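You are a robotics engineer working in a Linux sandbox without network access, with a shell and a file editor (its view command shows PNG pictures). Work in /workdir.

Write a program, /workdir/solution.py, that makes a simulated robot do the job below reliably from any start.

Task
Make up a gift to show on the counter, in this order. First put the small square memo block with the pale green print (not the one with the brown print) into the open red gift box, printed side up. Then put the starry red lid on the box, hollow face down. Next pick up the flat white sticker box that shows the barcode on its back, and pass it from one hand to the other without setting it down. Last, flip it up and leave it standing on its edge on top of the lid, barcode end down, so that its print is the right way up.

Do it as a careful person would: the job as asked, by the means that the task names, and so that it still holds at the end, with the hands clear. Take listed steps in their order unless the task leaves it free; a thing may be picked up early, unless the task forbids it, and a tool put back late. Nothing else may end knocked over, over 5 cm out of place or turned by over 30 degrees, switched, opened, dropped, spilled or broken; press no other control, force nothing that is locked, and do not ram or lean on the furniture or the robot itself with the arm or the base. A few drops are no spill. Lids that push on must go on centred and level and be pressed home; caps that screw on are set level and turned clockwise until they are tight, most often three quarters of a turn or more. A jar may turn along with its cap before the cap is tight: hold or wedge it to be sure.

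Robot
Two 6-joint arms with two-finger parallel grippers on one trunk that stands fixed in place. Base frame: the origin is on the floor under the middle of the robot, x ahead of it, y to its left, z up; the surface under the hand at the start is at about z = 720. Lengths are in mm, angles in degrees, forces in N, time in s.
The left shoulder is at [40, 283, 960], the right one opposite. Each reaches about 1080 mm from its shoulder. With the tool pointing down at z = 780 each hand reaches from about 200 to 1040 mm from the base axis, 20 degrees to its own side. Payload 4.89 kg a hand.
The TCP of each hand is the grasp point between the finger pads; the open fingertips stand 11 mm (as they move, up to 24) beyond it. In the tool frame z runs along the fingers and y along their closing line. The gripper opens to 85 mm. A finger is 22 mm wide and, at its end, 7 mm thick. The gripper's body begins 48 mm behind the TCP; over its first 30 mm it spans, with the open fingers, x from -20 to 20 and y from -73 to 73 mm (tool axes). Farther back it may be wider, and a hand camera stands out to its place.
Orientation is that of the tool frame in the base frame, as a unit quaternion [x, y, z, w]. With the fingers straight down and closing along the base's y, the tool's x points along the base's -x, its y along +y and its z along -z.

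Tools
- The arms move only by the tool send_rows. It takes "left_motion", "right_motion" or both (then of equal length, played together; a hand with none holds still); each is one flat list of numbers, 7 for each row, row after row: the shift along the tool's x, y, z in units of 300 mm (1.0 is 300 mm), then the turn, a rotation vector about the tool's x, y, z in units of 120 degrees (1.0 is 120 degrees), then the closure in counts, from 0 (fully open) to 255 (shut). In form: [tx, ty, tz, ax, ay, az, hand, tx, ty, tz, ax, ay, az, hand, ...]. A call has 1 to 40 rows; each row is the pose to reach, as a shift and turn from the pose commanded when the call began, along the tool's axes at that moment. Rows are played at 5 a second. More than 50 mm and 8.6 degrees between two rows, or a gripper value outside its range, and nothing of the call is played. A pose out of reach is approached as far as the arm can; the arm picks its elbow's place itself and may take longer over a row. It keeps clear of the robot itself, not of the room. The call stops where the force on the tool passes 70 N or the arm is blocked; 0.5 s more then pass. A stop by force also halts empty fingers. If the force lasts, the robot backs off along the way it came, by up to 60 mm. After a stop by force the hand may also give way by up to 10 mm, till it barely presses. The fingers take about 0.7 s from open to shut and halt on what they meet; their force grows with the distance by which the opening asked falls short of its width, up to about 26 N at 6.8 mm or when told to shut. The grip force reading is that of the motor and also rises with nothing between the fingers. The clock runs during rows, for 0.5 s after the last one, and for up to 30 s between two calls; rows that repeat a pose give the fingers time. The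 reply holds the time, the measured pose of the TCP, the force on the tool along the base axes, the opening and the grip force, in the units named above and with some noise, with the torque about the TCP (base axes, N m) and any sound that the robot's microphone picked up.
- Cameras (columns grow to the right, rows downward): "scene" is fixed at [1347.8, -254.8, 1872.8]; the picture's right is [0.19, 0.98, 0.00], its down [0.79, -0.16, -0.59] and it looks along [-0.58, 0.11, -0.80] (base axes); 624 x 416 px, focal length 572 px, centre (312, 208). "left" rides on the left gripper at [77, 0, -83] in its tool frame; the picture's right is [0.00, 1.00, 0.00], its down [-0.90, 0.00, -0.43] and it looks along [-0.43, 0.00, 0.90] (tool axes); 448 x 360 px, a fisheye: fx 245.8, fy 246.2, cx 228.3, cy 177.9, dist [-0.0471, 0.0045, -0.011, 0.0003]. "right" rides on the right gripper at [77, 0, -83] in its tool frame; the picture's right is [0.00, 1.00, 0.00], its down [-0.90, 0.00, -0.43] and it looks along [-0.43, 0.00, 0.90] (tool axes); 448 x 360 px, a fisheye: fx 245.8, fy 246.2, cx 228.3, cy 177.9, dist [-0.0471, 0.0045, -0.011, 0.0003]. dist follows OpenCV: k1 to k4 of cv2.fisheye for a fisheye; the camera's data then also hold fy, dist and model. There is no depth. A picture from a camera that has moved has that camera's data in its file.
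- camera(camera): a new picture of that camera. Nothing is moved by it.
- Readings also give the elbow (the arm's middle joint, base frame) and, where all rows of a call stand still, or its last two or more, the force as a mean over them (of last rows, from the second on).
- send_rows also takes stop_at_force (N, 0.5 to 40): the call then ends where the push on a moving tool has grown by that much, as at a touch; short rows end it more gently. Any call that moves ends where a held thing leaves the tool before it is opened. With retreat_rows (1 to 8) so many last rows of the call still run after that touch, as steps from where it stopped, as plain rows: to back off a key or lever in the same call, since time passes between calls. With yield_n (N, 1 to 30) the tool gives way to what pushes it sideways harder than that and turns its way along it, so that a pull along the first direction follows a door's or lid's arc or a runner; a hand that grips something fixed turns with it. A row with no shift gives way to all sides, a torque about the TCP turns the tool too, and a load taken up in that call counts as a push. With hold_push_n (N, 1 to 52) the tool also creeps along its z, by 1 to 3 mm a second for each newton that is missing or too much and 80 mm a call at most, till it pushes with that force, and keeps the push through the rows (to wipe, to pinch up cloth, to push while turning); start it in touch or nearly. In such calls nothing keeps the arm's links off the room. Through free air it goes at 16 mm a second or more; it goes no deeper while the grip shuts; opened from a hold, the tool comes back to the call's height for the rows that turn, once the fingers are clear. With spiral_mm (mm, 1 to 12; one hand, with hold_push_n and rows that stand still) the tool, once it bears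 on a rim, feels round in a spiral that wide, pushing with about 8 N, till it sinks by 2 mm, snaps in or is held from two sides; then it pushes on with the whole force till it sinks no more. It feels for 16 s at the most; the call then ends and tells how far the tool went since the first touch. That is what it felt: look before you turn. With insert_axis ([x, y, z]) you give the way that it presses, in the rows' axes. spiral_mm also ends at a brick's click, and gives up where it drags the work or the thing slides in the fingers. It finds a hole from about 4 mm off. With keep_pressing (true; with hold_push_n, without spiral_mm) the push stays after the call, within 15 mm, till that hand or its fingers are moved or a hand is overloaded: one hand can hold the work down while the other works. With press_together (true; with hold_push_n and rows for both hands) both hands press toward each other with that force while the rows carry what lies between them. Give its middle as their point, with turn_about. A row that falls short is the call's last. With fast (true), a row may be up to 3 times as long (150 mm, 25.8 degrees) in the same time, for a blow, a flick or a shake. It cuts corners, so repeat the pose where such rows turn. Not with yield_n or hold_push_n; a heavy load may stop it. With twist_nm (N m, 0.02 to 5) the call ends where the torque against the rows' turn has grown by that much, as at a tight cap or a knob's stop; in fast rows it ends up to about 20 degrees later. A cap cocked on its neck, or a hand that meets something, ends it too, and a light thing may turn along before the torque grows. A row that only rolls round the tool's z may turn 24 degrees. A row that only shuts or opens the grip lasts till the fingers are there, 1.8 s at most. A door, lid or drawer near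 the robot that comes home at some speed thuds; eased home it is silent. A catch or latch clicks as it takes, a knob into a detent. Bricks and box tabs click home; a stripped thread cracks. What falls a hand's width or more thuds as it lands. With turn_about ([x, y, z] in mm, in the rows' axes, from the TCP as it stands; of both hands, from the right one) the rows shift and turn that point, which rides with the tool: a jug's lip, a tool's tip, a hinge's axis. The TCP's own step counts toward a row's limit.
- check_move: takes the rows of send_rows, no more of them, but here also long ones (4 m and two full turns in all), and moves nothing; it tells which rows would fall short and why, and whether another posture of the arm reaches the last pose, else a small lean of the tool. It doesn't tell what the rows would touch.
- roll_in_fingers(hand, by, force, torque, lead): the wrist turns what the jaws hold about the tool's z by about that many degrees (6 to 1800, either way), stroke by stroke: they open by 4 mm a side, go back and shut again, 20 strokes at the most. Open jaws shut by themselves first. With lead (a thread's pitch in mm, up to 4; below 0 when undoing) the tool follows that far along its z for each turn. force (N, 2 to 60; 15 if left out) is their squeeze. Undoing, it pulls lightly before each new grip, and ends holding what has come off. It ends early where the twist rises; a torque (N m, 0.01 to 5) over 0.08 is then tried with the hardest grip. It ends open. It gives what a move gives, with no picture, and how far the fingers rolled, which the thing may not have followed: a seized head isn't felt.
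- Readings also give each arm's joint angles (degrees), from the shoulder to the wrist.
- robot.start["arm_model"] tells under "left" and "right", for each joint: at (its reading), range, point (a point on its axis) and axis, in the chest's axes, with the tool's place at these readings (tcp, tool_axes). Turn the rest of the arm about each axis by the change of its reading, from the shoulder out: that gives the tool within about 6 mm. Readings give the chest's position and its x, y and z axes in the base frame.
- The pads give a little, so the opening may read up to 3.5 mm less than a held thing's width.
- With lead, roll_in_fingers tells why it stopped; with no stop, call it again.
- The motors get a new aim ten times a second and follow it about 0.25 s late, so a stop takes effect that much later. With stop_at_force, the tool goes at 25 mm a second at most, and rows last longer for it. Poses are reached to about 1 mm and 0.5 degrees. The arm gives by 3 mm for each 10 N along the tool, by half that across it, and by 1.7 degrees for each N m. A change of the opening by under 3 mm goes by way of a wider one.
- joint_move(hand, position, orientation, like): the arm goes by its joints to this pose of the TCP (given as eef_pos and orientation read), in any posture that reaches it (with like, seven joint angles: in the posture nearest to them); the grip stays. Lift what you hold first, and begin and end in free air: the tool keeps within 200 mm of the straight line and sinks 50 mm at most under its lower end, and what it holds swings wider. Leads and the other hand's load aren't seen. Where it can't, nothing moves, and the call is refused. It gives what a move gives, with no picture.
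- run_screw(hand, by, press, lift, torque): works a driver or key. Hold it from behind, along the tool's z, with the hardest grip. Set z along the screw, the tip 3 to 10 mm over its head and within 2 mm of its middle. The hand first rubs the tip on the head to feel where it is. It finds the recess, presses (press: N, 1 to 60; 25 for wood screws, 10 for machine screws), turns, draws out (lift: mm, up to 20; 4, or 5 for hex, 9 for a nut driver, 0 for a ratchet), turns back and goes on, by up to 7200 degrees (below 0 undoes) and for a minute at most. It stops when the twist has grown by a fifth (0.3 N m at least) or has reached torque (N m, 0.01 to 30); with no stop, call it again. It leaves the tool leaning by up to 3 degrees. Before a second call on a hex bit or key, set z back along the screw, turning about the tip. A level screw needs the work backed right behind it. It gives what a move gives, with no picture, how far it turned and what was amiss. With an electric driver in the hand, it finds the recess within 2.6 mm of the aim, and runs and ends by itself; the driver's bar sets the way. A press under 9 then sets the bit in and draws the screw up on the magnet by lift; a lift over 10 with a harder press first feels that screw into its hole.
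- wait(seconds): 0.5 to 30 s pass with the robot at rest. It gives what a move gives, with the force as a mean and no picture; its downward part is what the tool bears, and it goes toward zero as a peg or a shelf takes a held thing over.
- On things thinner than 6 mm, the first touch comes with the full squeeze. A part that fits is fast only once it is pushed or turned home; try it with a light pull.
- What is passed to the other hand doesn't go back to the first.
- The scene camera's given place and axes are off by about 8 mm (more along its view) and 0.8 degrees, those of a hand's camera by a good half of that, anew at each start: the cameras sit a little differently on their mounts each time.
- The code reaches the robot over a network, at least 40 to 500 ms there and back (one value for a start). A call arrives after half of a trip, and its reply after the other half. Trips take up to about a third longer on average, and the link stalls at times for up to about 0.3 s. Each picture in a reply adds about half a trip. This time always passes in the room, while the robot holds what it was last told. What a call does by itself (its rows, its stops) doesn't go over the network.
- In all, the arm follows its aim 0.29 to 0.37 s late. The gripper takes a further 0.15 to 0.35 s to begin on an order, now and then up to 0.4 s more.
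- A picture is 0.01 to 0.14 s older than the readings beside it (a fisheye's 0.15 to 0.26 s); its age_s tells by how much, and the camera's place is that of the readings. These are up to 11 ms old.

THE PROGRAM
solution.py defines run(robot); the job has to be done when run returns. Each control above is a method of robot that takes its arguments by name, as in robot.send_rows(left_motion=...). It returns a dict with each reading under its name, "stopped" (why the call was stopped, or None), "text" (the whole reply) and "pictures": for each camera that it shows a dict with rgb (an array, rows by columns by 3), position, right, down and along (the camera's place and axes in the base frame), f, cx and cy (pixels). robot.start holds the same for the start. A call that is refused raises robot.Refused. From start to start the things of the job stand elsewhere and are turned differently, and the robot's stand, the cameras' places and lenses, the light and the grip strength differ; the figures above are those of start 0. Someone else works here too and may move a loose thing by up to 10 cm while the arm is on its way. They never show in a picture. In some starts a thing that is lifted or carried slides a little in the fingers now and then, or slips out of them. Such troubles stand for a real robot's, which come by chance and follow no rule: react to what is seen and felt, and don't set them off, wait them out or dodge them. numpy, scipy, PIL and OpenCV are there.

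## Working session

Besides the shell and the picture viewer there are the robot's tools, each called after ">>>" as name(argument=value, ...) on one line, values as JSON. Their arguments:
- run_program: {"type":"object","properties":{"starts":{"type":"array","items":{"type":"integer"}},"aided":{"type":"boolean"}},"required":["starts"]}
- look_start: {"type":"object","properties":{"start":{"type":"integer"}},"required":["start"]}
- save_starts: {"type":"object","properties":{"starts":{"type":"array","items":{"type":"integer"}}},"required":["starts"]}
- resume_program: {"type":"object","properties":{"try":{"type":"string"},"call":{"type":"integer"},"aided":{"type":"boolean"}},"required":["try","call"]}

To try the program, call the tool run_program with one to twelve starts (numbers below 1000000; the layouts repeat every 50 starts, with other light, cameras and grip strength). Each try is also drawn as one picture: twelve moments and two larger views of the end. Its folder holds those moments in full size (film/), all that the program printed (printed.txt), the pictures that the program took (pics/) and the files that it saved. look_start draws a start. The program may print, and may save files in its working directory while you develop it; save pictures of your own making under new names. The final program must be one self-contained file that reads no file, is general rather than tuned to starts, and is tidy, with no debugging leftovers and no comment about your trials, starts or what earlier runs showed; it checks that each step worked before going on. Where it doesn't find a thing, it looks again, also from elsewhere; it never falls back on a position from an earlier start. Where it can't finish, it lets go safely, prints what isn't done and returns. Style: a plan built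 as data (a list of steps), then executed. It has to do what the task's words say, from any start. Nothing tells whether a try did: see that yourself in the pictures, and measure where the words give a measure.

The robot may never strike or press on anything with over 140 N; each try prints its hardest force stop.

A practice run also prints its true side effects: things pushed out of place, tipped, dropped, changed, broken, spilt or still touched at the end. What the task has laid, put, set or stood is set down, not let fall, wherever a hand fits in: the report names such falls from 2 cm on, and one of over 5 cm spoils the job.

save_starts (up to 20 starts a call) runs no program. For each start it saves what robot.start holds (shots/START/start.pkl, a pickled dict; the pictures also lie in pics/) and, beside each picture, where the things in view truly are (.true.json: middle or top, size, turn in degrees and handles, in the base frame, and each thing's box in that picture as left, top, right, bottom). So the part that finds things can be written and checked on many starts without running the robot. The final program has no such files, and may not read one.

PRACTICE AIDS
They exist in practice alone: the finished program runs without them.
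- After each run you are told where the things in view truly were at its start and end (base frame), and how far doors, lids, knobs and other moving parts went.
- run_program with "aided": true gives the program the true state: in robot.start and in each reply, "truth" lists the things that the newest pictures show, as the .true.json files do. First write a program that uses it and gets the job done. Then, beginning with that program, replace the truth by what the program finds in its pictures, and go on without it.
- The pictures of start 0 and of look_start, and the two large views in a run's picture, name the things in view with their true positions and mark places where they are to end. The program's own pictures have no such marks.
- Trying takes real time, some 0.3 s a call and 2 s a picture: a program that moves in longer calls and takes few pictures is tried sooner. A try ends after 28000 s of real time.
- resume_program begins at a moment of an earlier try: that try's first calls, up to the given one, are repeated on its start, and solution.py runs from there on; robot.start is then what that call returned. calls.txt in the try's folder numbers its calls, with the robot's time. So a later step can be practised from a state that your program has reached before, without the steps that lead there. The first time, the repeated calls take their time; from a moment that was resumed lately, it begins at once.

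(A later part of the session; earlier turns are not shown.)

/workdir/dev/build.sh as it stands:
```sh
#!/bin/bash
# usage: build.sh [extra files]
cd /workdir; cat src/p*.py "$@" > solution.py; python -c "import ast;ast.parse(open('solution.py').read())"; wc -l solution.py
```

```bash
cd /workdir; cat dev/tab.txt; cat dev/off.py; dev/build.sh dev/dbg.py
```

```text
0 cam [1347.8 -254.8 1872.8] 571.5 L [630.2, 202.5, 958.4] R [628.7, -224.6, 977.0] [0.1, -0.1, 960.2]
     memo block [860.0, 27.0, 731.0] [70.0, 70.0, 22.0] 90.0 0 [720.0, 742.0]
     gift box lid [637.0, -379.0, 730.0] [158.0, 118.0, 20.0] -119.0 0 [720.0, 740.0]
     red gift box [753.0, 30.0, 750.0] [150.0, 110.0, 60.0] 93.0 0 [720.0, 780.0]
     winter sticker box [641.0, 230.0, 729.0] [125.0, 18.0, 148.0] -90.0 90 [720.0, 738.0]
     shopping basket right handle [731.0, 503.0, 954.0] None None None None
     spray bottle trigger [928.0, 375.0, 945.0] None None None None
     sponge [855.0, 370.0, 736.0] None None None None
     parcel [910.0, -370.0, 755.0] [200.0, 140.0, 70.0] -93.0 0 [720.0, 790.0]
     spray bottle [965.0, 375.0, 855.0] [111.0, 58.0, 270.0] 0.0 0 [720.0, 990.0]
1 cam [ 593.7  605.7 1433.5] 413.8 L [527.9, 188.3, 1047.5] R [643.3, -297.2, 1009.7] [-0.0, 0.2, 960.1]
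     memo block [826.0, -62.0, 731.0] [70.0, 70.0, 22.0] -81.0 0 [720.0, 742.0]
     gift box lid [682.0, -393.0, 730.0] [158.0, 118.0, 20.0] -170.0 0 [720.0, 740.0]
     red gift box [878.0, 56.0, 750.0] [150.0, 110.0, 60.0] 173.0 0 [720.0, 780.0]
     winter sticker box [641.0, 230.0, 729.0] [125.0, 18.0, 148.0] -90.0 90 [720.0, 738.0]
     parcel [910.0, -370.0, 755.0] [200.0, 140.0, 70.0] -93.0 0 [720.0, 790.0]
     shopping basket right handle [731.0, 503.0, 954.0] None None None None
     marker pen [882.0, -525.0, 729.0] [135.0, 20.0, 18.0] -15.0 0 [720.0, 738.0]
2 cam [1085.3  693.8 1320.3] 571.5 L [643.5, 466.9, 984.7] R [732.8, -250.1, 957.7] [0.1, 0.1, 960.1]
     memo block [735.0, 53.0, 731.0] [70.0, 70.0, 22.0] 124.0 0 [720.0, 742.0]
     gift box lid [749.0, -109.0, 730.0] [158.0, 118.0, 20.0] -105.0 0 [720.0, 740.0]
     red gift box [887.0, 171.0, 750.0] [150.0, 110.0, 60.0] -121.0 0 [720.0, 780.0]
     winter sticker box [691.0, 280.0, 729.0] [125.0, 18.0, 148.0] -90.0 90 [720.0, 738.0]
     shopping basket right handle [781.0, 553.0, 954.0] None None None None
     parcel [960.0, -320.0, 755.0] [200.0, 140.0, 70.0] -93.0 0 [720.0, 790.0]
     shopping basket [780.0, 715.0, 835.0] [430.0, 300.0, 230.0] -90.0 0 [720.0, 950.0]
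     spray bottle trigger [978.0, 425.0, 945.0] None None None None
     sponge [905.0, 420.0, 736.0] None None None None
     marker pen [932.0, -475.0, 729.0] [135.0, 20.0, 18.0] -15.0 0 [720.0, 738.0]
     spray bottle [1015.0, 425.0, 855.0] [111.0, 58.0, 270.0] 0.0 0 [720.0, 990.0]
     shopping basket left handle [781.0, 877.0, 954.0] None None None None
     pen pot [1050.0, -478.0, 769.0] [80.0, 80.0, 98.0] -90.0 0 [720.0, 818.0]
3 cam [1207.8  469.7 1453.7] 496.2 L [568.0, 381.8, 1033.0] R [670.7, -255.5, 987.0] [-0.0, -0.0, 960.1]
     memo block [1000.0, 190.0, 731.0] [70.0, 70.0, 22.0] 40.0 0 [720.0, 742.0]
     gift box lid [908.0, -92.0, 730.0] [158.0, 118.0, 20.0] 21.0 0 [720.0, 740.0]
     red gift box [769.0, 86.0, 750.0] [150.0, 110.0, 60.0] 160.0 0 [720.0, 780.0]
     winter sticker box [691.0, 280.0, 729.0] [125.0, 18.0, 148.0] -90.0 90 [720.0, 738.0]
     shopping basket right handle [781.0, 553.0, 954.0] None None None None
     parcel [960.0, -320.0, 755.0] [200.0, 140.0, 70.0] -93.0 0 [720.0, 790.0]
     marker pen [932.0, -475.0, 729.0] [135.0, 20.0, 18.0] -15.0 0 [720.0, 738.0]
     shopping basket [780.0, 715.0, 835.0] [430.0, 300.0, 230.0] -90.0 0 [720.0, 950.0]
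4 cam [1054.1 -654.7 1490.2] 400.8 L [648.9, 157.0, 991.3] R [564.5, -330.3, 1001.2] [-0.1, -0.1, 960.0]
     memo block [768.0, 105.0, 731.0] [70.0, 70.0, 22.0] -70.0 0 [720.0, 742.0]
     gift box lid [700.0, -442.0, 730.0] [158.0, 118.0, 20.0] 74.0 0 [720.0, 740.0]
     red gift box [709.0, -132.0, 750.0] [150.0, 110.0, 60.0] -65.0 0 [720.0, 780.0]
     winter sticker box [641.0, 230.0, 729.0] [125.0, 18.0, 148.0] -90.0 90 [720.0, 738.0]
     spray bottle trigger [928.0, 375.0, 945.0] None None None None
     shopping basket right handle [731.0, 503.0, 954.0] None None None None
     sponge [855.0, 370.0, 736.0] None None None None
     spray bottle [965.0, 375.0, 855.0] [111.0, 58.0, 270.0] 0.0 0 [720.0, 990.0]
     parcel [910.0, -370.0, 755.0] [200.0, 140.0, 70.0] -93.0 0 [720.0, 790.0]
5 cam [1271.7  232.3 1456.1] 567.0 L [607.6, 199.0, 1058.0] R [612.1, -240.1, 959.6] [-0.1, 0.1, 959.9]
     memo block [920.0, -58.0, 731.0] [70.0, 70.0, 22.0] -110.0 0 [720.0, 742.0]
     gift box lid [718.0, -303.0, 730.0] [158.0, 118.0, 20.0] -30.0 0 [720.0, 740.0]
     red gift box [702.0, -63.0, 750.0] [150.0, 110.0, 60.0] -87.0 0 [720.0, 780.0]
     winter sticker box [691.0, 230.0, 729.0] [125.0, 18.0, 148.0] -90.0 90 [720.0, 738.0]
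     shopping basket right handle [781.0, 503.0, 954.0] None None None None
     parcel [960.0, -370.0, 755.0] [200.0, 140.0, 70.0] -93.0 0 [720.0, 790.0]
     spray bottle trigger [978.0, 375.0, 945.0] None None None None
6 cam [1146.8  486.5 1324.3] 547.3 L [507.4, 364.5, 1043.3] R [621.6, -111.3, 981.4] [0.0, -0.1, 959.9]
     memo block [789.0, 192.0, 731.0] [70.0, 70.0, 22.0] -28.0 0 [720.0, 742.0]
     gift box lid [651.0, -222.0, 730.0] [158.0, 118.0, 20.0] -105.0 0 [720.0, 740.0]
     red gift box [637.0, 111.0, 750.0] [150.0, 110.0, 60.0] 94.0 0 [720.0, 780.0]
     winter sticker box [591.0, 280.0, 729.0] [125.0, 18.0, 148.0] -90.0 90 [720.0, 738.0]
     shopping basket right handle [681.0, 553.0, 954.0] None None None None
     spray bottle trigger [878.0, 425.0, 945.0] None None None None
     parcel [860.0, -320.0, 755.0] [200.0, 140.0, 70.0] -93.0 0 [720.0, 790.0]
     sponge [805.0, 420.0, 736.0] None None None None
     shopping basket [680.0, 715.0, 835.0] [430.0, 300.0, 230.0] -90.0 0 [720.0, 950.0]
7 cam [1098.3  217.2 1569.1] 571.5 L [547.0, 122.3, 1027.2] R [518.6, -333.7, 1019.1] [-0.1, 0.1, 960.0]
     memo block [753.0, -131.0, 731.0] [70.0, 70.0, 22.0] -134.0 0 [720.0, 742.0]
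     gift box lid [722.0, -342.0, 730.0] [158.0, 118.0, 20.0] -168.0 0 [720.0, 740.0]
     red gift box [610.0, -47.0, 750.0] [150.0, 110.0, 60.0] 92.0 0 [720.0, 780.0]
     winter sticker box [641.0, 230.0, 729.0] [125.0, 18.0, 148.0] -90.0 90 [720.0, 738.0]
     shopping basket right handle [731.0, 503.0, 954.0] None None None None
8 cam [1006.9 -765.  1469.2] 422.3 L [524.1, 199.1, 1035.6] R [611.9, -328.8, 991.1] [-0.0, 0.0, 960.0]
     memo block [946.0, -33.0, 731.0] [70.0, 70.0, 22.0] 100.0 0 [720.0, 742.0]
     gift box lid [658.0, -421.0, 730.0] [158.0, 118.0, 20.0] -61.0 0 [720.0, 740.0]
     red gift box [734.0, -105.0, 750.0] [150.0, 110.0, 60.0] -86.0 0 [720.0, 780.0]
     winter sticker box [641.0, 280.0, 729.0] [125.0, 18.0, 148.0] -90.0 90 [720.0, 738.0]
     parcel [910.0, -320.0, 755.0] [200.0, 140.0, 70.0] -93.0 0 [720.0, 790.0]
     marker pen [882.0, -475.0, 729.0] [135.0, 20.0, 18.0] -15.0 0 [720.0, 738.0]
     shopping basket right handle [731.0, 553.0, 954.0] None None None None
9 cam [ 835.  -726.6 1512.1] 382.0 L [546.4, 125.6, 974.0] R [505.0, -243.4, 1040.9] [-0.1, -0.1, 959.6]
     memo block [808.0, -151.0, 731.0] [70.0, 70.0, 22.0] 40.0 0 [720.0, 742.0]
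     gift box lid [662.0, -450.0, 730.0] [158.0, 118.0, 20.0] 172.0 0 [720.0, 740.0]
     red gift box [631.0, 47.0, 750.0] [150.0, 110.0, 60.0] -168.0 0 [720.0, 780.0]
     winter sticker box [641.0, 230.0, 729.0] [125.0, 18.0, 148.0] -90.0 90 [720.0, 738.0]
     shopping basket right handle [731.0, 503.0, 954.0] None None None None
10 cam [1156.4  436.6 1406.4] 508.9 L [602.1, 168.1, 1012.8] R [558.7, -203.6, 1001.0] [0.0, 0.1, 959.9]
     memo block [808.0, -116.0, 731.0] [70.0, 70.0, 22.0] 117.0 0 [720.0, 742.0]
     gift box lid [754.0, -421.0, 730.0] [158.0, 118.0, 20.0] 126.0 0 [720.0, 740.0]
     red gift box [912.0, 80.0, 750.0] [150.0, 110.0, 60.0] 48.0 0 [720.0, 780.0]
     winter sticker box [691.0, 180.0, 729.0] [125.0, 18.0, 148.0] -90.0 90 [720.0, 738.0]
     shopping basket right handle [781.0, 453.0, 954.0] None None None None
     spray bottle trigger [978.0, 325.0, 945.0] None None None None
     sponge [905.0, 320.0, 736.0] None None None None
11 cam [1168.5  329.5 1402.1] 571.5 L [590.8, 135.8, 987.9] R [686.3, -356.4, 960.7] [-0.1, 0.0, 960.0]
     memo block [1028.0, -280.0, 731.0] [70.0, 70.0, 22.0] -86.0 0 [720.0, 742.0]
     gift box lid [650.0, -420.0, 730.0] [158.0, 118.0, 20.0] -90.0 0 [720.0, 740.0]
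     red gift box [669.0, -97.0, 750.0] [150.0, 110.0, 60.0] -64.0 0 [720.0, 780.0]
     winter sticker box [591.0, 180.0, 729.0] [125.0, 18.0, 148.0] -90.0 90 [720.0, 738.0]
     parcel [860.0, -420.0, 755.0] [200.0, 140.0, 70.0] -93.0 0 [720.0, 790.0]
     shopping basket right handle [681.0, 453.0, 954.0] None None None None
     marker pen [832.0, -575.0, 729.0] [135.0, 20.0, 18.0] -15.0 0 [720.0, 738.0]
     sponge [805.0, 320.0, 736.0] None None None None
     pen pot [950.0, -578.0, 769.0] [80.0, 80.0, 98.0] -90.0 0 [720.0, 818.0]
     spray bottle [915.0, 325.0, 855.0] [111.0, 58.0, 270.0] 0.0 0 [720.0, 990.0]
     empty tape core [1020.0, -450.0, 730.0] [32.0, 32.0, 20.0] -90.0 0 [720.0, 740.0]
12 cam [1338.7 -301.6 1358.4] 524.3 L [671.7, 321.4, 974.2] R [672.5, -277.9, 1028.3] [-0.1, 0.2, 959.9]
     memo block [868.0, -123.0, 731.0] [70.0, 70.0, 22.0] -14.0 0 [720.0, 742.0]
     gift box lid [685.0, -294.0, 730.0] [158.0, 118.0, 20.0] 41.0 0 [720.0, 740.0]
     red gift box [889.0, 42.0, 750.0] [150.0, 110.0, 60.0] -9.0 0 [720.0, 780.0]
     winter sticker box [641.0, 230.0, 729.0] [125.0, 18.0, 148.0] -90.0 90 [720.0, 738.0]
     shopping basket right handle [731.0, 503.0, 954.0] None None None None
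     spray bottle trigger [928.0, 375.0, 945.0] None None None None
     sponge [855.0, 370.0, 736.0] None None None None
     spray bottle [965.0, 375.0, 855.0] [111.0, 58.0, 270.0] 0.0 0 [720.0, 990.0]
     parcel [910.0, -370.0, 755.0] [200.0, 140.0, 70.0] -93.0 0 [720.0, 790.0]
     shopping basket [730.0, 665.0, 835.0] [430.0, 300.0, 230.0] -90.0 0 [720.0, 950.0]
     marker pen [882.0, -525.0, 729.0] [135.0, 20.0, 18.0] -15.0 0 [720.0, 738.0]
13 cam [1058.4 -414.4 1509.3] 405.5 L [657.9, 349.9, 1034.6] R [630.4, -307.7, 990.4] [-0.1, -0.0, 960.0]
     memo block [961.0, -5.0, 731.0] [70.0, 70.0, 22.0] -47.0 0 [720.0, 742.0]
     gift box lid [841.0, -170.0, 730.0] [158.0, 118.0, 20.0] 106.0 0 [720.0, 740.0]
     red gift box [789.0, 90.0, 750.0] [150.0, 110.0, 60.0] -94.0 0 [720.0, 780.0]
     winter sticker box [641.0, 180.0, 729.0] [125.0, 18.0, 148.0] -90.0 90 [720.0, 738.0]
     shopping basket right handle [731.0, 453.0, 954.0] None None None None
     spray bottle trigger [928.0, 325.0, 945.0] None None None None
     shopping basket [730.0, 615.0, 835.0] [430.0, 300.0, 230.0] -90.0 0 [720.0, 950.0]
     sponge [855.0, 320.0, 736.0] None None None None
     spray bottle [965.0, 325.0, 855.0] [111.0, 58.0, 270.0] 0.0 0 [720.0, 990.0]
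     parcel [910.0, -420.0, 755.0] [200.0, 140.0, 70.0] -93.0 0 [720.0, 790.0]
     shopping basket left handle [731.0, 777.0, 954.0] None None None None
14 cam [ 967.3  546.1 1467.8] 530.8 L [604.1, 247.9, 1051.6] R [650.1, -343.3, 1014.0] [0.1, 0.0, 960.0]
     memo block [1027.0, -214.0, 731.0] [70.0, 70.0, 22.0] -73.0 0 [720.0, 742.0]
     gift box lid [738.0, -145.0, 730.0] [158.0, 118.0, 20.0] -94.0 0 [720.0, 740.0]
     red gift box [924.0, -12.0, 750.0] [150.0, 110.0, 60.0] -22.0 0 [720.0, 780.0]
     winter sticker box [691.0, 180.0, 729.0] [125.0, 18.0, 148.0] -90.0 90 [720.0, 738.0]
     shopping basket right handle [781.0, 453.0, 954.0] None None None None
     spray bottle trigger [978.0, 325.0, 945.0] None None None None
     parcel [960.0, -420.0, 755.0] [200.0, 140.0, 70.0] -93.0 0 [720.0, 790.0]
     sponge [905.0, 320.0, 736.0] None None None None
15 cam [ 976.9  539.  1388.7] 484.1 L [592.5, 250.6, 1045.0] R [681.8, -338.4, 1058.6] [0.1, -0.1, 960.0]
     memo block [705.0, -114.0, 731.0] [70.0, 70.0, 22.0] 1.0 0 [720.0, 742.0]
     gift box lid [613.0, -397.0, 730.0] [158.0, 118.0, 20.0] 2.0 0 [720.0, 740.0]
     red gift box [821.0, 106.0, 750.0] [150.0, 110.0, 60.0] 74.0 0 [720.0, 780.0]
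     winter sticker box [591.0, 230.0, 729.0] [125.0, 18.0, 148.0] -90.0 90 [720.0, 738.0]
     shopping basket right handle [681.0, 503.0, 954.0] None None None None
     spray bottle trigger [878.0, 375.0, 945.0] None None None None
     parcel [860.0, -370.0, 755.0] [200.0, 140.0, 70.0] -93.0 0 [720.0, 790.0]
     sponge [805.0, 370.0, 736.0] None None None None
     marker pen [832.0, -525.0, 729.0] [135.0, 20.0, 18.0] -15.0 0 [720.0, 738.0]
     spray bottle [915.0, 375.0, 855.0] [111.0, 58.0, 270.0] 0.0 0 [720.0, 990.0]
     pen pot [950.0, -528.0, 769.0] [80.0, 80.0, 98.0] -90.0 0 [720.0, 818.0]
16 cam [1223.8  100.9 1534.6] 505.4 L [667.5, 276.1, 961.7] R [627.2, -359.5, 981.5] [0.1, -0.0, 960.1]
     memo block [874.0, -83.0, 731.0] [70.0, 70.0, 22.0] 37.0 0 [720.0, 742.0]
     gift box lid [606.0, -468.0, 730.0] [158.0, 118.0, 20.0] 55.0 0 [720.0, 740.0]
     red gift box [696.0, 10.0, 750.0] [150.0, 110.0, 60.0] -88.0 0 [720.0, 780.0]
     winter sticker box [591.0, 180.0, 729.0] [125.0, 18.0, 148.0] -90.0 90 [720.0, 738.0]
     shopping basket right handle [681.0, 453.0, 954.0] None None None None
     spray bottle trigger [878.0, 325.0, 945.0] None None None None
     sponge [805.0, 320.0, 736.0] None None None None
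     spray bottle [915.0, 325.0, 855.0] [111.0, 58.0, 270.0] 0.0 0 [720.0, 990.0]
     parcel [860.0, -420.0, 755.0] [200.0, 140.0, 70.0] -93.0 0 [720.0, 790.0]
     shopping basket [680.0, 615.0, 835.0] [430.0, 300.0, 230.0] -90.0 0 [720.0, 950.0]
     marker pen [832.0, -575.0, 729.0] [135.0, 20.0, 18.0] -15.0 0 [720.0, 738.0]
     gift card [1015.0, 300.0, 720.0] [85.0, 55.0, 1.0] -90.0 0 [720.0, 721.0]
     stamp card [1015.0, 205.0, 720.0] [85.0, 55.0, 1.0] -90.0 0 [720.0, 721.0]
     pen pot [950.0, -578.0, 769.0] [80.0, 80.0, 98.0] -90.0 0 [720.0, 818.0]
17 cam [1534.3  504.6 1555.6] 571.5 L [582.3, 232.9, 986.1] R [616.5, -327.1, 1055.3] [0.0, 0.0, 960.0]
     memo block [951.0, -22.0, 731.0] [70.0, 70.0, 22.0] -176.0 0 [720.0, 742.0]
     gift box lid [667.0, -227.0, 730.0] [158.0, 118.0, 20.0] -19.0 0 [720.0, 740.0]
     red gift box [743.0, -39.0, 750.0] [150.0, 110.0, 60.0] -162.0 0 [720.0, 780.0]
     winter sticker box [641.0, 230.0, 729.0] [125.0, 18.0, 148.0] -90.0 90 [720.0, 738.0]
     shopping basket right handle [731.0, 503.0, 954.0] None None None None
     spray bottle trigger [928.0, 375.0, 945.0] None None None None
     sponge [855.0, 370.0, 736.0] None None None None
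     parcel [910.0, -370.0, 755.0] [200.0, 140.0, 70.0] -93.0 0 [720.0, 790.0]
     spray bottle [965.0, 375.0, 855.0] [111.0, 58.0, 270.0] 0.0 0 [720.0, 990.0]
18 cam [1670.1  153.2 1577. ] 571.5 L [575.2, 174.2, 957.3] R [546.7, -266.8, 988.5] [-0.2, -0.2, 960.0]
     memo block [826.0, -241.0, 731.0] [70.0, 70.0, 22.0] -106.0 0 [720.0, 742.0]
     gift box lid [702.0, -423.0, 730.0] [158.0, 118.0, 20.0] 134.0 0 [720.0, 740.0]
     red gift box [778.0, -42.0, 750.0] [150.0, 110.0, 60.0] -49.0 0 [720.0, 780.0]
     winter sticker box [691.0, 230.0, 729.0] [125.0, 18.0, 148.0] -90.0 90 [720.0, 738.0]
     shopping basket right handle [781.0, 503.0, 954.0] None None None None
     sponge [905.0, 370.0, 736.0] None None None None
19 cam [1051.6 -659.9 1461. ] 426.0 L [709.8, 211.6, 982.4] R [692.2, -341.1, 1044.0] [0.1, 0.1, 959.8]
     memo block [755.0, -92.0, 731.0] [70.0, 70.0, 22.0] -85.0 0 [720.0, 742.0]
     gift box lid [676.0, -404.0, 730.0] [158.0, 118.0, 20.0] 106.0 0 [720.0, 740.0]
     red gift box [832.0, 63.0, 750.0] [150.0, 110.0, 60.0] -31.0 0 [720.0, 780.0]
     winter sticker box [591.0, 180.0, 729.0] [125.0, 18.0, 148.0] -90.0 90 [720.0, 738.0]
     spray bottle trigger [878.0, 325.0, 945.0] None None None None
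     shopping basket right handle [681.0, 453.0, 954.0] None None None None
     sponge [805.0, 320.0, 736.0] None None None None
     spray bottle [915.0, 325.0, 855.0] [111.0, 58.0, 270.0] 0.0 0 [720.0, 990.0]
     parcel [860.0, -420.0, 755.0] [200.0, 140.0, 70.0] -93.0 0 [720.0, 790.0]
     stamp card [1015.0, 205.0, 720.0] [85.0, 55.0, 1.0] -90.0 0 [720.0, 721.0]
     gift card [1015.0, 300.0, 720.0] [85.0, 55.0, 1.0] -90.0 0 [720.0, 721.0]
     marker pen [832.0, -575.0, 729.0] [135.0, 20.0, 18.0] -15.0 0 [720.0, 738.0]
     rubber stamp [1050.0, 115.0, 752.0] [28.0, 21.0, 64.0] -75.0 0 [720.0, 784.0]
     shopping basket [680.0, 615.0, 835.0] [430.0, 300.0, 230.0] -90.0 0 [720.0, 950.0]
20 cam [1202.  -212.6 1543.9] 447.8 L [706.0, 265.9, 994.1] R [596.4, -270.9, 1017.6] [0.1, -0.1, 960.0]
     memo block [945.0, -31.0, 731.0] [70.0, 70.0, 22.0] 164.0 0 [720.0, 742.0]
     gift box lid [722.0, -269.0, 730.0] [158.0, 118.0, 20.0] -55.0 0 [720.0, 740.0]
     red gift box [861.0, 125.0, 750.0] [150.0, 110.0, 60.0] 131.0 0 [720.0, 780.0]
     winter sticker box [641.0, 230.0, 729.0] [125.0, 18.0, 148.0] -90.0 90 [720.0, 738.0]
     shopping basket right handle [731.0, 503.0, 954.0] None None None None
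     spray bottle trigger [928.0, 375.0, 945.0] None None None None
     sponge [855.0, 370.0, 736.0] None None None None
     spray bottle [965.0, 375.0, 855.0] [111.0, 58.0, 270.0] 0.0 0 [720.0, 990.0]
     parcel [910.0, -370.0, 755.0] [200.0, 140.0, 70.0] -93.0 0 [720.0, 790.0]
     shopping basket [730.0, 665.0, 835.0] [430.0, 300.0, 230.0] -90.0 0 [720.0, 950.0]
21 cam [1348.9 -237.1 1457. ] 513.1 L [687.6, 358.9, 996.0] R [530.0, -182.7, 966.3] [-0.1, 0.1, 959.9]
     memo block [922.0, -42.0, 731.0] [70.0, 70.0, 22.0] 46.0 0 [720.0, 742.0]
     gift box lid [707.0, -352.0, 730.0] [158.0, 118.0, 20.0] 47.0 0 [720.0, 740.0]
     red gift box [804.0, 153.0, 750.0] [150.0, 110.0, 60.0] 0.0 0 [720.0, 780.0]
     winter sticker box [641.0, 230.0, 729.0] [125.0, 18.0, 148.0] -90.0 90 [720.0, 738.0]
     shopping basket right handle [731.0, 503.0, 954.0] None None None None
     spray bottle trigger [928.0, 375.0, 945.0] None None None None
     sponge [855.0, 370.0, 736.0] None None None None
     spray bottle [965.0, 375.0, 855.0] [111.0, 58.0, 270.0] 0.0 0 [720.0, 990.0]
     shopping basket [730.0, 665.0, 835.0] [430.0, 300.0, 230.0] -90.0 0 [720.0, 950.0]
22 cam [1267.1 -435.7 1456.9] 484.0 L [686.6, 284.9, 1033.9] R [567.5, -313.8, 979.8] [0.0, 0.0, 959.9]
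     memo block [833.0, 108.0, 731.0] [70.0, 70.0, 22.0] 64.0 0 [720.0, 742.0]
     gift box lid [692.0, -423.0, 730.0] [158.0, 118.0, 20.0] 137.0 0 [720.0, 740.0]
     red gift box [668.0, -65.0, 750.0] [150.0, 110.0, 60.0] -1.0 0 [720.0, 780.0]
     winter sticker box [641.0, 230.0, 729.0] [125.0, 18.0, 148.0] -90.0 90 [720.0, 738.0]
     shopping basket right handle [731.0, 503.0, 954.0] None None None None
     spray bottle trigger [928.0, 375.0, 945.0] None None None None
     sponge [855.0, 370.0, 736.0] None None None None
     spray bottle [965.0, 375.0, 855.0] [111.0, 58.0, 270.0] 0.0 0 [720.0, 990.0]
     parcel [910.0, -370.0, 755.0] [200.0, 140.0, 70.0] -93.0 0 [720.0, 790.0]
     shopping basket [730.0, 665.0, 835.0] [430.0, 300.0, 230.0] -90.0 0 [720.0, 950.0]
23 cam [1385.2  573.2 1651.2] 571.5 L [578.4, 362.1, 991.9] R [632.1, -160.6, 990.0] [0.0, -0.0, 960.0]
     memo block [840.0, 14.0, 731.0] [70.0, 70.0, 22.0] -142.0 0 [720.0, 742.0]
     gift box lid [700.0, -231.0, 730.0] [158.0, 118.0, 20.0] 19.0 0 [720.0, 740.0]
     red gift box [679.0, 81.0, 750.0] [150.0, 110.0, 60.0] 160.0 0 [720.0, 780.0]
     winter sticker box [641.0, 280.0, 729.0] [125.0, 18.0, 148.0] -90.0 90 [720.0, 738.0]
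     shopping basket right handle [731.0, 553.0, 954.0] None None None None
     spray bottle trigger [928.0, 425.0, 945.0] None None None None
     sponge [855.0, 420.0, 736.0] None None None None
     parcel [910.0, -320.0, 755.0] [200.0, 140.0, 70.0] -93.0 0 [720.0, 790.0]
     shopping basket [730.0, 715.0, 835.0] [430.0, 300.0, 230.0] -90.0 0 [720.0, 950.0]
     spray bottle [965.0, 425.0, 855.0] [111.0, 58.0, 270.0] 0.0 0 [720.0, 990.0]
24 cam [1042.4  558.7 1363.1] 571.5 L [657.3, 254.6, 964.3] R [591.0, -222.0, 1004.2] [0.1, -0.1, 960.0]
     memo block [901.0, -171.0, 731.0] [70.0, 70.0, 22.0] 58.0 0 [720.0, 742.0]
     gift box lid [619.0, -192.0, 730.0] [158.0, 118.0, 20.0] -26.0 0 [720.0, 740.0]
     red gift box [783.0, 38.0, 750.0] [150.0, 110.0, 60.0] 144.0 0 [720.0, 780.0]
     winter sticker box [591.0, 180.0, 729.0] [125.0, 18.0, 148.0] -90.0 90 [720.0, 738.0]
     shopping basket right handle [681.0, 453.0, 954.0] None None None None
     spray bottle trigger [878.0, 325.0, 945.0] None None None None
     sponge [805.0, 320.0, 736.0] None None None None
     spray bottle [915.0, 325.0, 855.0] [111.0, 58.0, 270.0] 0.0 0 [720.0, 990.0]
     shopping basket [680.0, 615.0, 835.0] [430.0, 300.0, 230.0] -90.0 0 [720.0, 950.0]
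     parcel [860.0, -420.0, 755.0] [200.0, 140.0, 70.0] -93.0 0 [720.0, 790.0]
     gift card [1015.0, 300.0, 720.0] [85.0, 55.0, 1.0] -90.0 0 [720.0, 721.0]
     stamp card [1015.0, 205.0, 720.0] [85.0, 55.0, 1.0] -90.0 0 [720.0, 721.0]
25 cam [1230.4   91.6 1425. ] 479.8 L [613.9, 334.6, 1055.2] R [577.1, -219.3, 1051.5] [-0.1, -0.1, 960.0]
     memo block [865.0, -92.0, 731.0] [70.0, 70.0, 22.0] -86.0 0 [720.0, 742.0]
     gift box lid [593.0, -154.0, 730.0] [158.0, 118.0, 20.0] -111.0 0 [720.0, 740.0]
     red gift box [629.0, 95.0, 750.0] [150.0, 110.0, 60.0] -137.0 0 [720.0, 780.0]
     winter sticker box [591.0, 280.0, 729.0] [125.0, 18.0, 148.0] -90.0 90 [720.0, 738.0]
     shopping basket right handle [681.0, 553.0, 954.0] None None None None
     spray bottle trigger [878.0, 425.0, 945.0] None None None None
     sponge [805.0, 420.0, 736.0] None None None None
     spray bottle [915.0, 425.0, 855.0] [111.0, 58.0, 270.0] 0.0 0 [720.0, 990.0]
     parcel [860.0, -320.0, 755.0] [200.0, 140.0, 70.0] -93.0 0 [720.0, 790.0]
     shopping basket [680.0, 715.0, 835.0] [430.0, 300.0, 230.0] -90.0 0 [720.0, 950.0]
26 cam [1061.2  344.5 1514.9] 461.1 L [544.0, 135.2, 1000.5] R [535.5, -354.0, 1054.8] [-0.0, -0.0, 959.9]
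     memo block [798.0, -249.0, 731.0] [70.0, 70.0, 22.0] 15.0 0 [720.0, 742.0]
     gift box lid [631.0, -498.0, 730.0] [158.0, 118.0, 20.0] 143.0 0 [720.0, 740.0]
     red gift box [821.0, 71.0, 750.0] [150.0, 110.0, 60.0] 17.0 0 [720.0, 780.0]
     winter sticker box [641.0, 180.0, 729.0] [125.0, 18.0, 148.0] -90.0 90 [720.0, 738.0]
     shopping basket right handle [731.0, 453.0, 954.0] None None None None
     spray bottle trigger [928.0, 325.0, 945.0] None None None None
     sponge [855.0, 320.0, 736.0] None None None None
27 cam [ 981.5  494.9 1458.1] 571.5 L [535.2, 166.7, 976.2] R [653.4, -301.0, 1060.7] [0.1, -0.1, 960.0]
     memo block [816.0, 20.0, 731.0] [70.0, 70.0, 22.0] -164.0 0 [720.0, 742.0]
     gift box lid [820.0, -135.0, 730.0] [158.0, 118.0, 20.0] -109.0 0 [720.0, 740.0]
     red gift box [633.0, -62.0, 750.0] [150.0, 110.0, 60.0] 165.0 0 [720.0, 780.0]
     winter sticker box [591.0, 230.0, 729.0] [125.0, 18.0, 148.0] -90.0 90 [720.0, 738.0]
     shopping basket right handle [681.0, 503.0, 954.0] None None None None
     parcel [860.0, -370.0, 755.0] [200.0, 140.0, 70.0] -93.0 0 [720.0, 790.0]
     spray bottle trigger [878.0, 375.0, 945.0] None None None None
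     sponge [805.0, 370.0, 736.0] None None None None
     marker pen [832.0, -525.0, 729.0] [135.0, 20.0, 18.0] -15.0 0 [720.0, 738.0]
28 cam [1465.9 -379.1 1376.8] 534.6 L [660.2, 242.7, 1030.3] R [658.2, -310.4, 995.1] [0.0, -0.0, 960.1]
     memo block [972.0, -139.0, 731.0] [70.0, 70.0, 22.0] 49.0 0 [720.0, 742.0]
     gift box lid [689.0, -423.0, 730.0] [158.0, 118.0, 20.0] -55.0 0 [720.0, 740.0]
     red gift box [765.0, -57.0, 750.0] [150.0, 110.0, 60.0] 9.0 0 [720.0, 780.0]
     winter sticker box [641.0, 230.0, 729.0] [125.0, 18.0, 148.0] -90.0 90 [720.0, 738.0]
     shopping basket right handle [731.0, 503.0, 954.0] None None None None
     spray bottle trigger [928.0, 375.0, 945.0] None None None None
     parcel [910.0, -370.0, 755.0] [200.0, 140.0, 70.0] -93.0 0 [720.0, 790.0]
     sponge [855.0, 370.0, 736.0] None None None None
     spray bottle [965.0, 375.0, 855.0] [111.0, 58.0, 270.0] 0.0 0 [720.0, 990.0]
     marker pen [882.0, -525.0, 729.0] [135.0, 20.0, 18.0] -15.0 0 [720.0, 738.0]
29 cam [ 817.5  592.4 1538.5] 456.5 L [641.2, 384.5, 1014.8] R [524.8, -197.1, 1043.8] [-0.0, 0.2, 960.2]
     memo block [1007.0, 133.0, 731.0] [70.0, 70.0, 22.0] 0.0 0 [720.0, 742.0]
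     gift box lid [722.0, -157.0, 730.0] [158.0, 118.0, 20.0] 169.0 0 [720.0, 740.0]
     red gift box [824.0, 95.0, 750.0] [150.0, 110.0, 60.0] 150.0 0 [720.0, 780.0]
     winter sticker box [691.0, 280.0, 729.0] [125.0, 18.0, 148.0] -90.0 90 [720.0, 738.0]
     shopping basket right handle [781.0, 553.0, 954.0] None None None None
     spray bottle trigger [978.0, 425.0, 945.0] None None None None
     sponge [905.0, 420.0, 736.0] None None None None
     shopping basket [780.0, 715.0, 835.0] [430.0, 300.0, 230.0] -90.0 0 [720.0, 950.0]
     spray bottle [1015.0, 425.0, 855.0] [111.0, 58.0, 270.0] 0.0 0 [720.0, 990.0]
import sys,time,pickle,glob,json,re
exec(''.join(open(f).read() for f in sorted(glob.glob('/workdir/src/p*.py'))))
TN={MEMO:'memo block',BOX:'red gift box',LID:'gift box lid',STICKER:'winter sticker box'}
def truth_of(s):
    txt=open('/workdir/dev/tab.txt').read();blk=re.split(r'\n(?=\d+ cam)',txt)[s%50];out={}
    for n,t in TN.items():
        m=re.search(r'  '+t+r' \[(.*?)\] \[.*?\] (\S+)',blk);c=eval('['+m[1]+']');out[n]=lying(n,c[0],c[1],float(m[2])+(90 if n==STICKER else 0))
    return out
def views_of(path):
    D=pickle.load(open(path,'rb'));mounts={c:np.zeros(6) for c in CAMERAS};V=[]
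    for cam,lens,clear in D['raw']:
        v=View(cam,lens,mounts,np.zeros((0,4)));v.clear=np.float32(clear);V.append(v)
    return V
def err(n,T,t): return np.round([*(place(T)-place(t))[:2],wrapped(heading(T)-heading(t),{MEMO:90,STICKER:360}.get(n,180))],1).tolist()
def draw(S,extra=()):
    C=S.clutter;h=((C.field<0)*(np.arange(C.field.shape[2])+1)).max(-1)
    im=cv2.applyColorMap((np.sqrt(h/43)*255).astype(np.uint8),cv2.COLORMAP_JET);im[h==0]=255;im=cv2.resize(im,None,fx=2.5,fy=2.5,interpolation=0)
    def rect(T,size,col):
        p=carried(T,np.array([[1,1,0],[1,-1,0],[-1,-1,0],[-1,1,0]])*np.array(size)/2);cv2.polylines(im,[np.int32(((p[:,:2]-C.origin[:2])/7+.5)*2.5)[:,::-1].copy()],True,col,1)
    for n,T in S.things.items(): rect(T,SIZE[n],(0,0,0))
    o=np.round((place(S.things[STICKER])[:2]-[641,230])/50)*50
    for c,sz,y in (((910,-370),(200,140,0),-93),((965,375),(111,58,0),0),((730,665),(430,300,0),90),((855,370),(60,90,0),0)): rect(pose([*(o+c),0],turn(Z,y)),sz,(255,0,255))
    for T,sz,col in extra: rect(T,sz,col)
    return im
def sheet(tiles,cols=4):
    tiles=list(tiles)
    while len(tiles)%cols: tiles.append(tiles[0]*0)
    cv2.imwrite('/workdir/dev/v.png',np.vstack([np.hstack(tiles[i:i+cols]) for i in range(0,len(tiles),cols)]))
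def scene_of(s):
    things,edge,origin,field=pickle.load(open(f'/workdir/dev/scenes/{s}.pkl','rb'));C=Clutter.__new__(Clutter);C.origin,C.field=origin,np.float32(field)
    return Scene(things,edge,C)
def layout(s,base=None):
    tr=truth_of(s) if isinstance(s,int) else s
    if s==11: tr[MEMO]=lying(MEMO,814,-154,-38)
    b=base if base is not None else (s if isinstance(s,int) and s<12 else 1)
    S=scene_of(b);d=np.round((place(tr[STICKER])-place(S.things[STICKER]))/50)*50
    S.clutter.origin=S.clutter.origin+d;S.edge=shifted(S.edge,d*[1,0,0]);S.things=tr
    return S
1795 solution.py
```

>>> run_program(starts=[6], aided=true)

```text
start 6: the program ran to its end; ended at 420 s after 189 calls; force stops 0; side effects: winter box is still touched; picture: runs/011_start6/film.png
truly, at the start (base frame, mm): memo block middle [789.0, 192.0, 731.0], turned -28.0 degrees; red gift box top [637.0, 111.0, 721.0], turned 94.0 degrees; gift box lid middle [651.0, -222.0, 730.0], turned -105.0 degrees; red gift box middle [637.0, 111.0, 750.0], turned 94.0 degrees; winter sticker box middle [591.0, 280.0, 729.0], turned -90.0 degrees; shopping basket right handle middle [681.0, 553.0, 954.0], turned to 90.0 degrees (shut 90.0, open -12.0); spray bottle trigger middle [878.0, 425.0, 945.0], turned to -0.0 degrees (shut 0.0, open 20.0); parcel middle [860.0, -320.0, 755.0], turned -93.0 degrees; sponge middle [805.0, 420.0, 736.0]; shopping basket middle [680.0, 715.0, 835.0], turned -90.0 degrees
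truly, at the end (base frame, mm): gift box lid middle [639.0, 111.0, 772.0], turned -85.0 degrees; red gift box middle [638.0, 111.0, 750.0], turned 95.0 degrees; winter sticker box middle [578.0, -161.0, 1122.0], turned -113.0 degrees
truly, parts that move: shopping basket right handle turns from 90 (shut) to -12 (open) degrees: 90 at the start, 90 to 90 on the way, 90 at the end; spray bottle trigger turns from 0 (shut) to 20 (open) degrees: -0 at the start, -0 to -0 on the way, -0 at the end; shopping basket left handle turns from 90 (shut) to -12 (open) degrees: 90 at the start, 90 to 90 on the way, 90 at the end
press the lid home: stopped in row 4 (left hand): the held thing left the tool; the commanded pose is now the measured one
pick up the sticker box: stopped in row 7 (left hand): the arm was blocked; the commanded pose is now the measured one
pass the sticker box to the other hand: the right hand fell short
pass the sticker box to the other hand: the right hand fell short
pass the sticker box to the other hand: the left hand fell short
pass the sticker box to the other hand: the left hand fell short
pass the sticker box to the other hand: the left hand fell short
pass the sticker box to the other hand: row 9 steps farther than a row can; nothing moved
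pass the sticker box to the other hand: row 9 steps farther than a row can; nothing moved
pass the sticker box to the other hand: row 9 steps farther than a row can; nothing moved
pass the sticker box to the other hand: row 9 steps farther than a row can; nothing moved
Not done: pass the sticker box to the other hand; stand the sticker box on the lid; take the hands away
```

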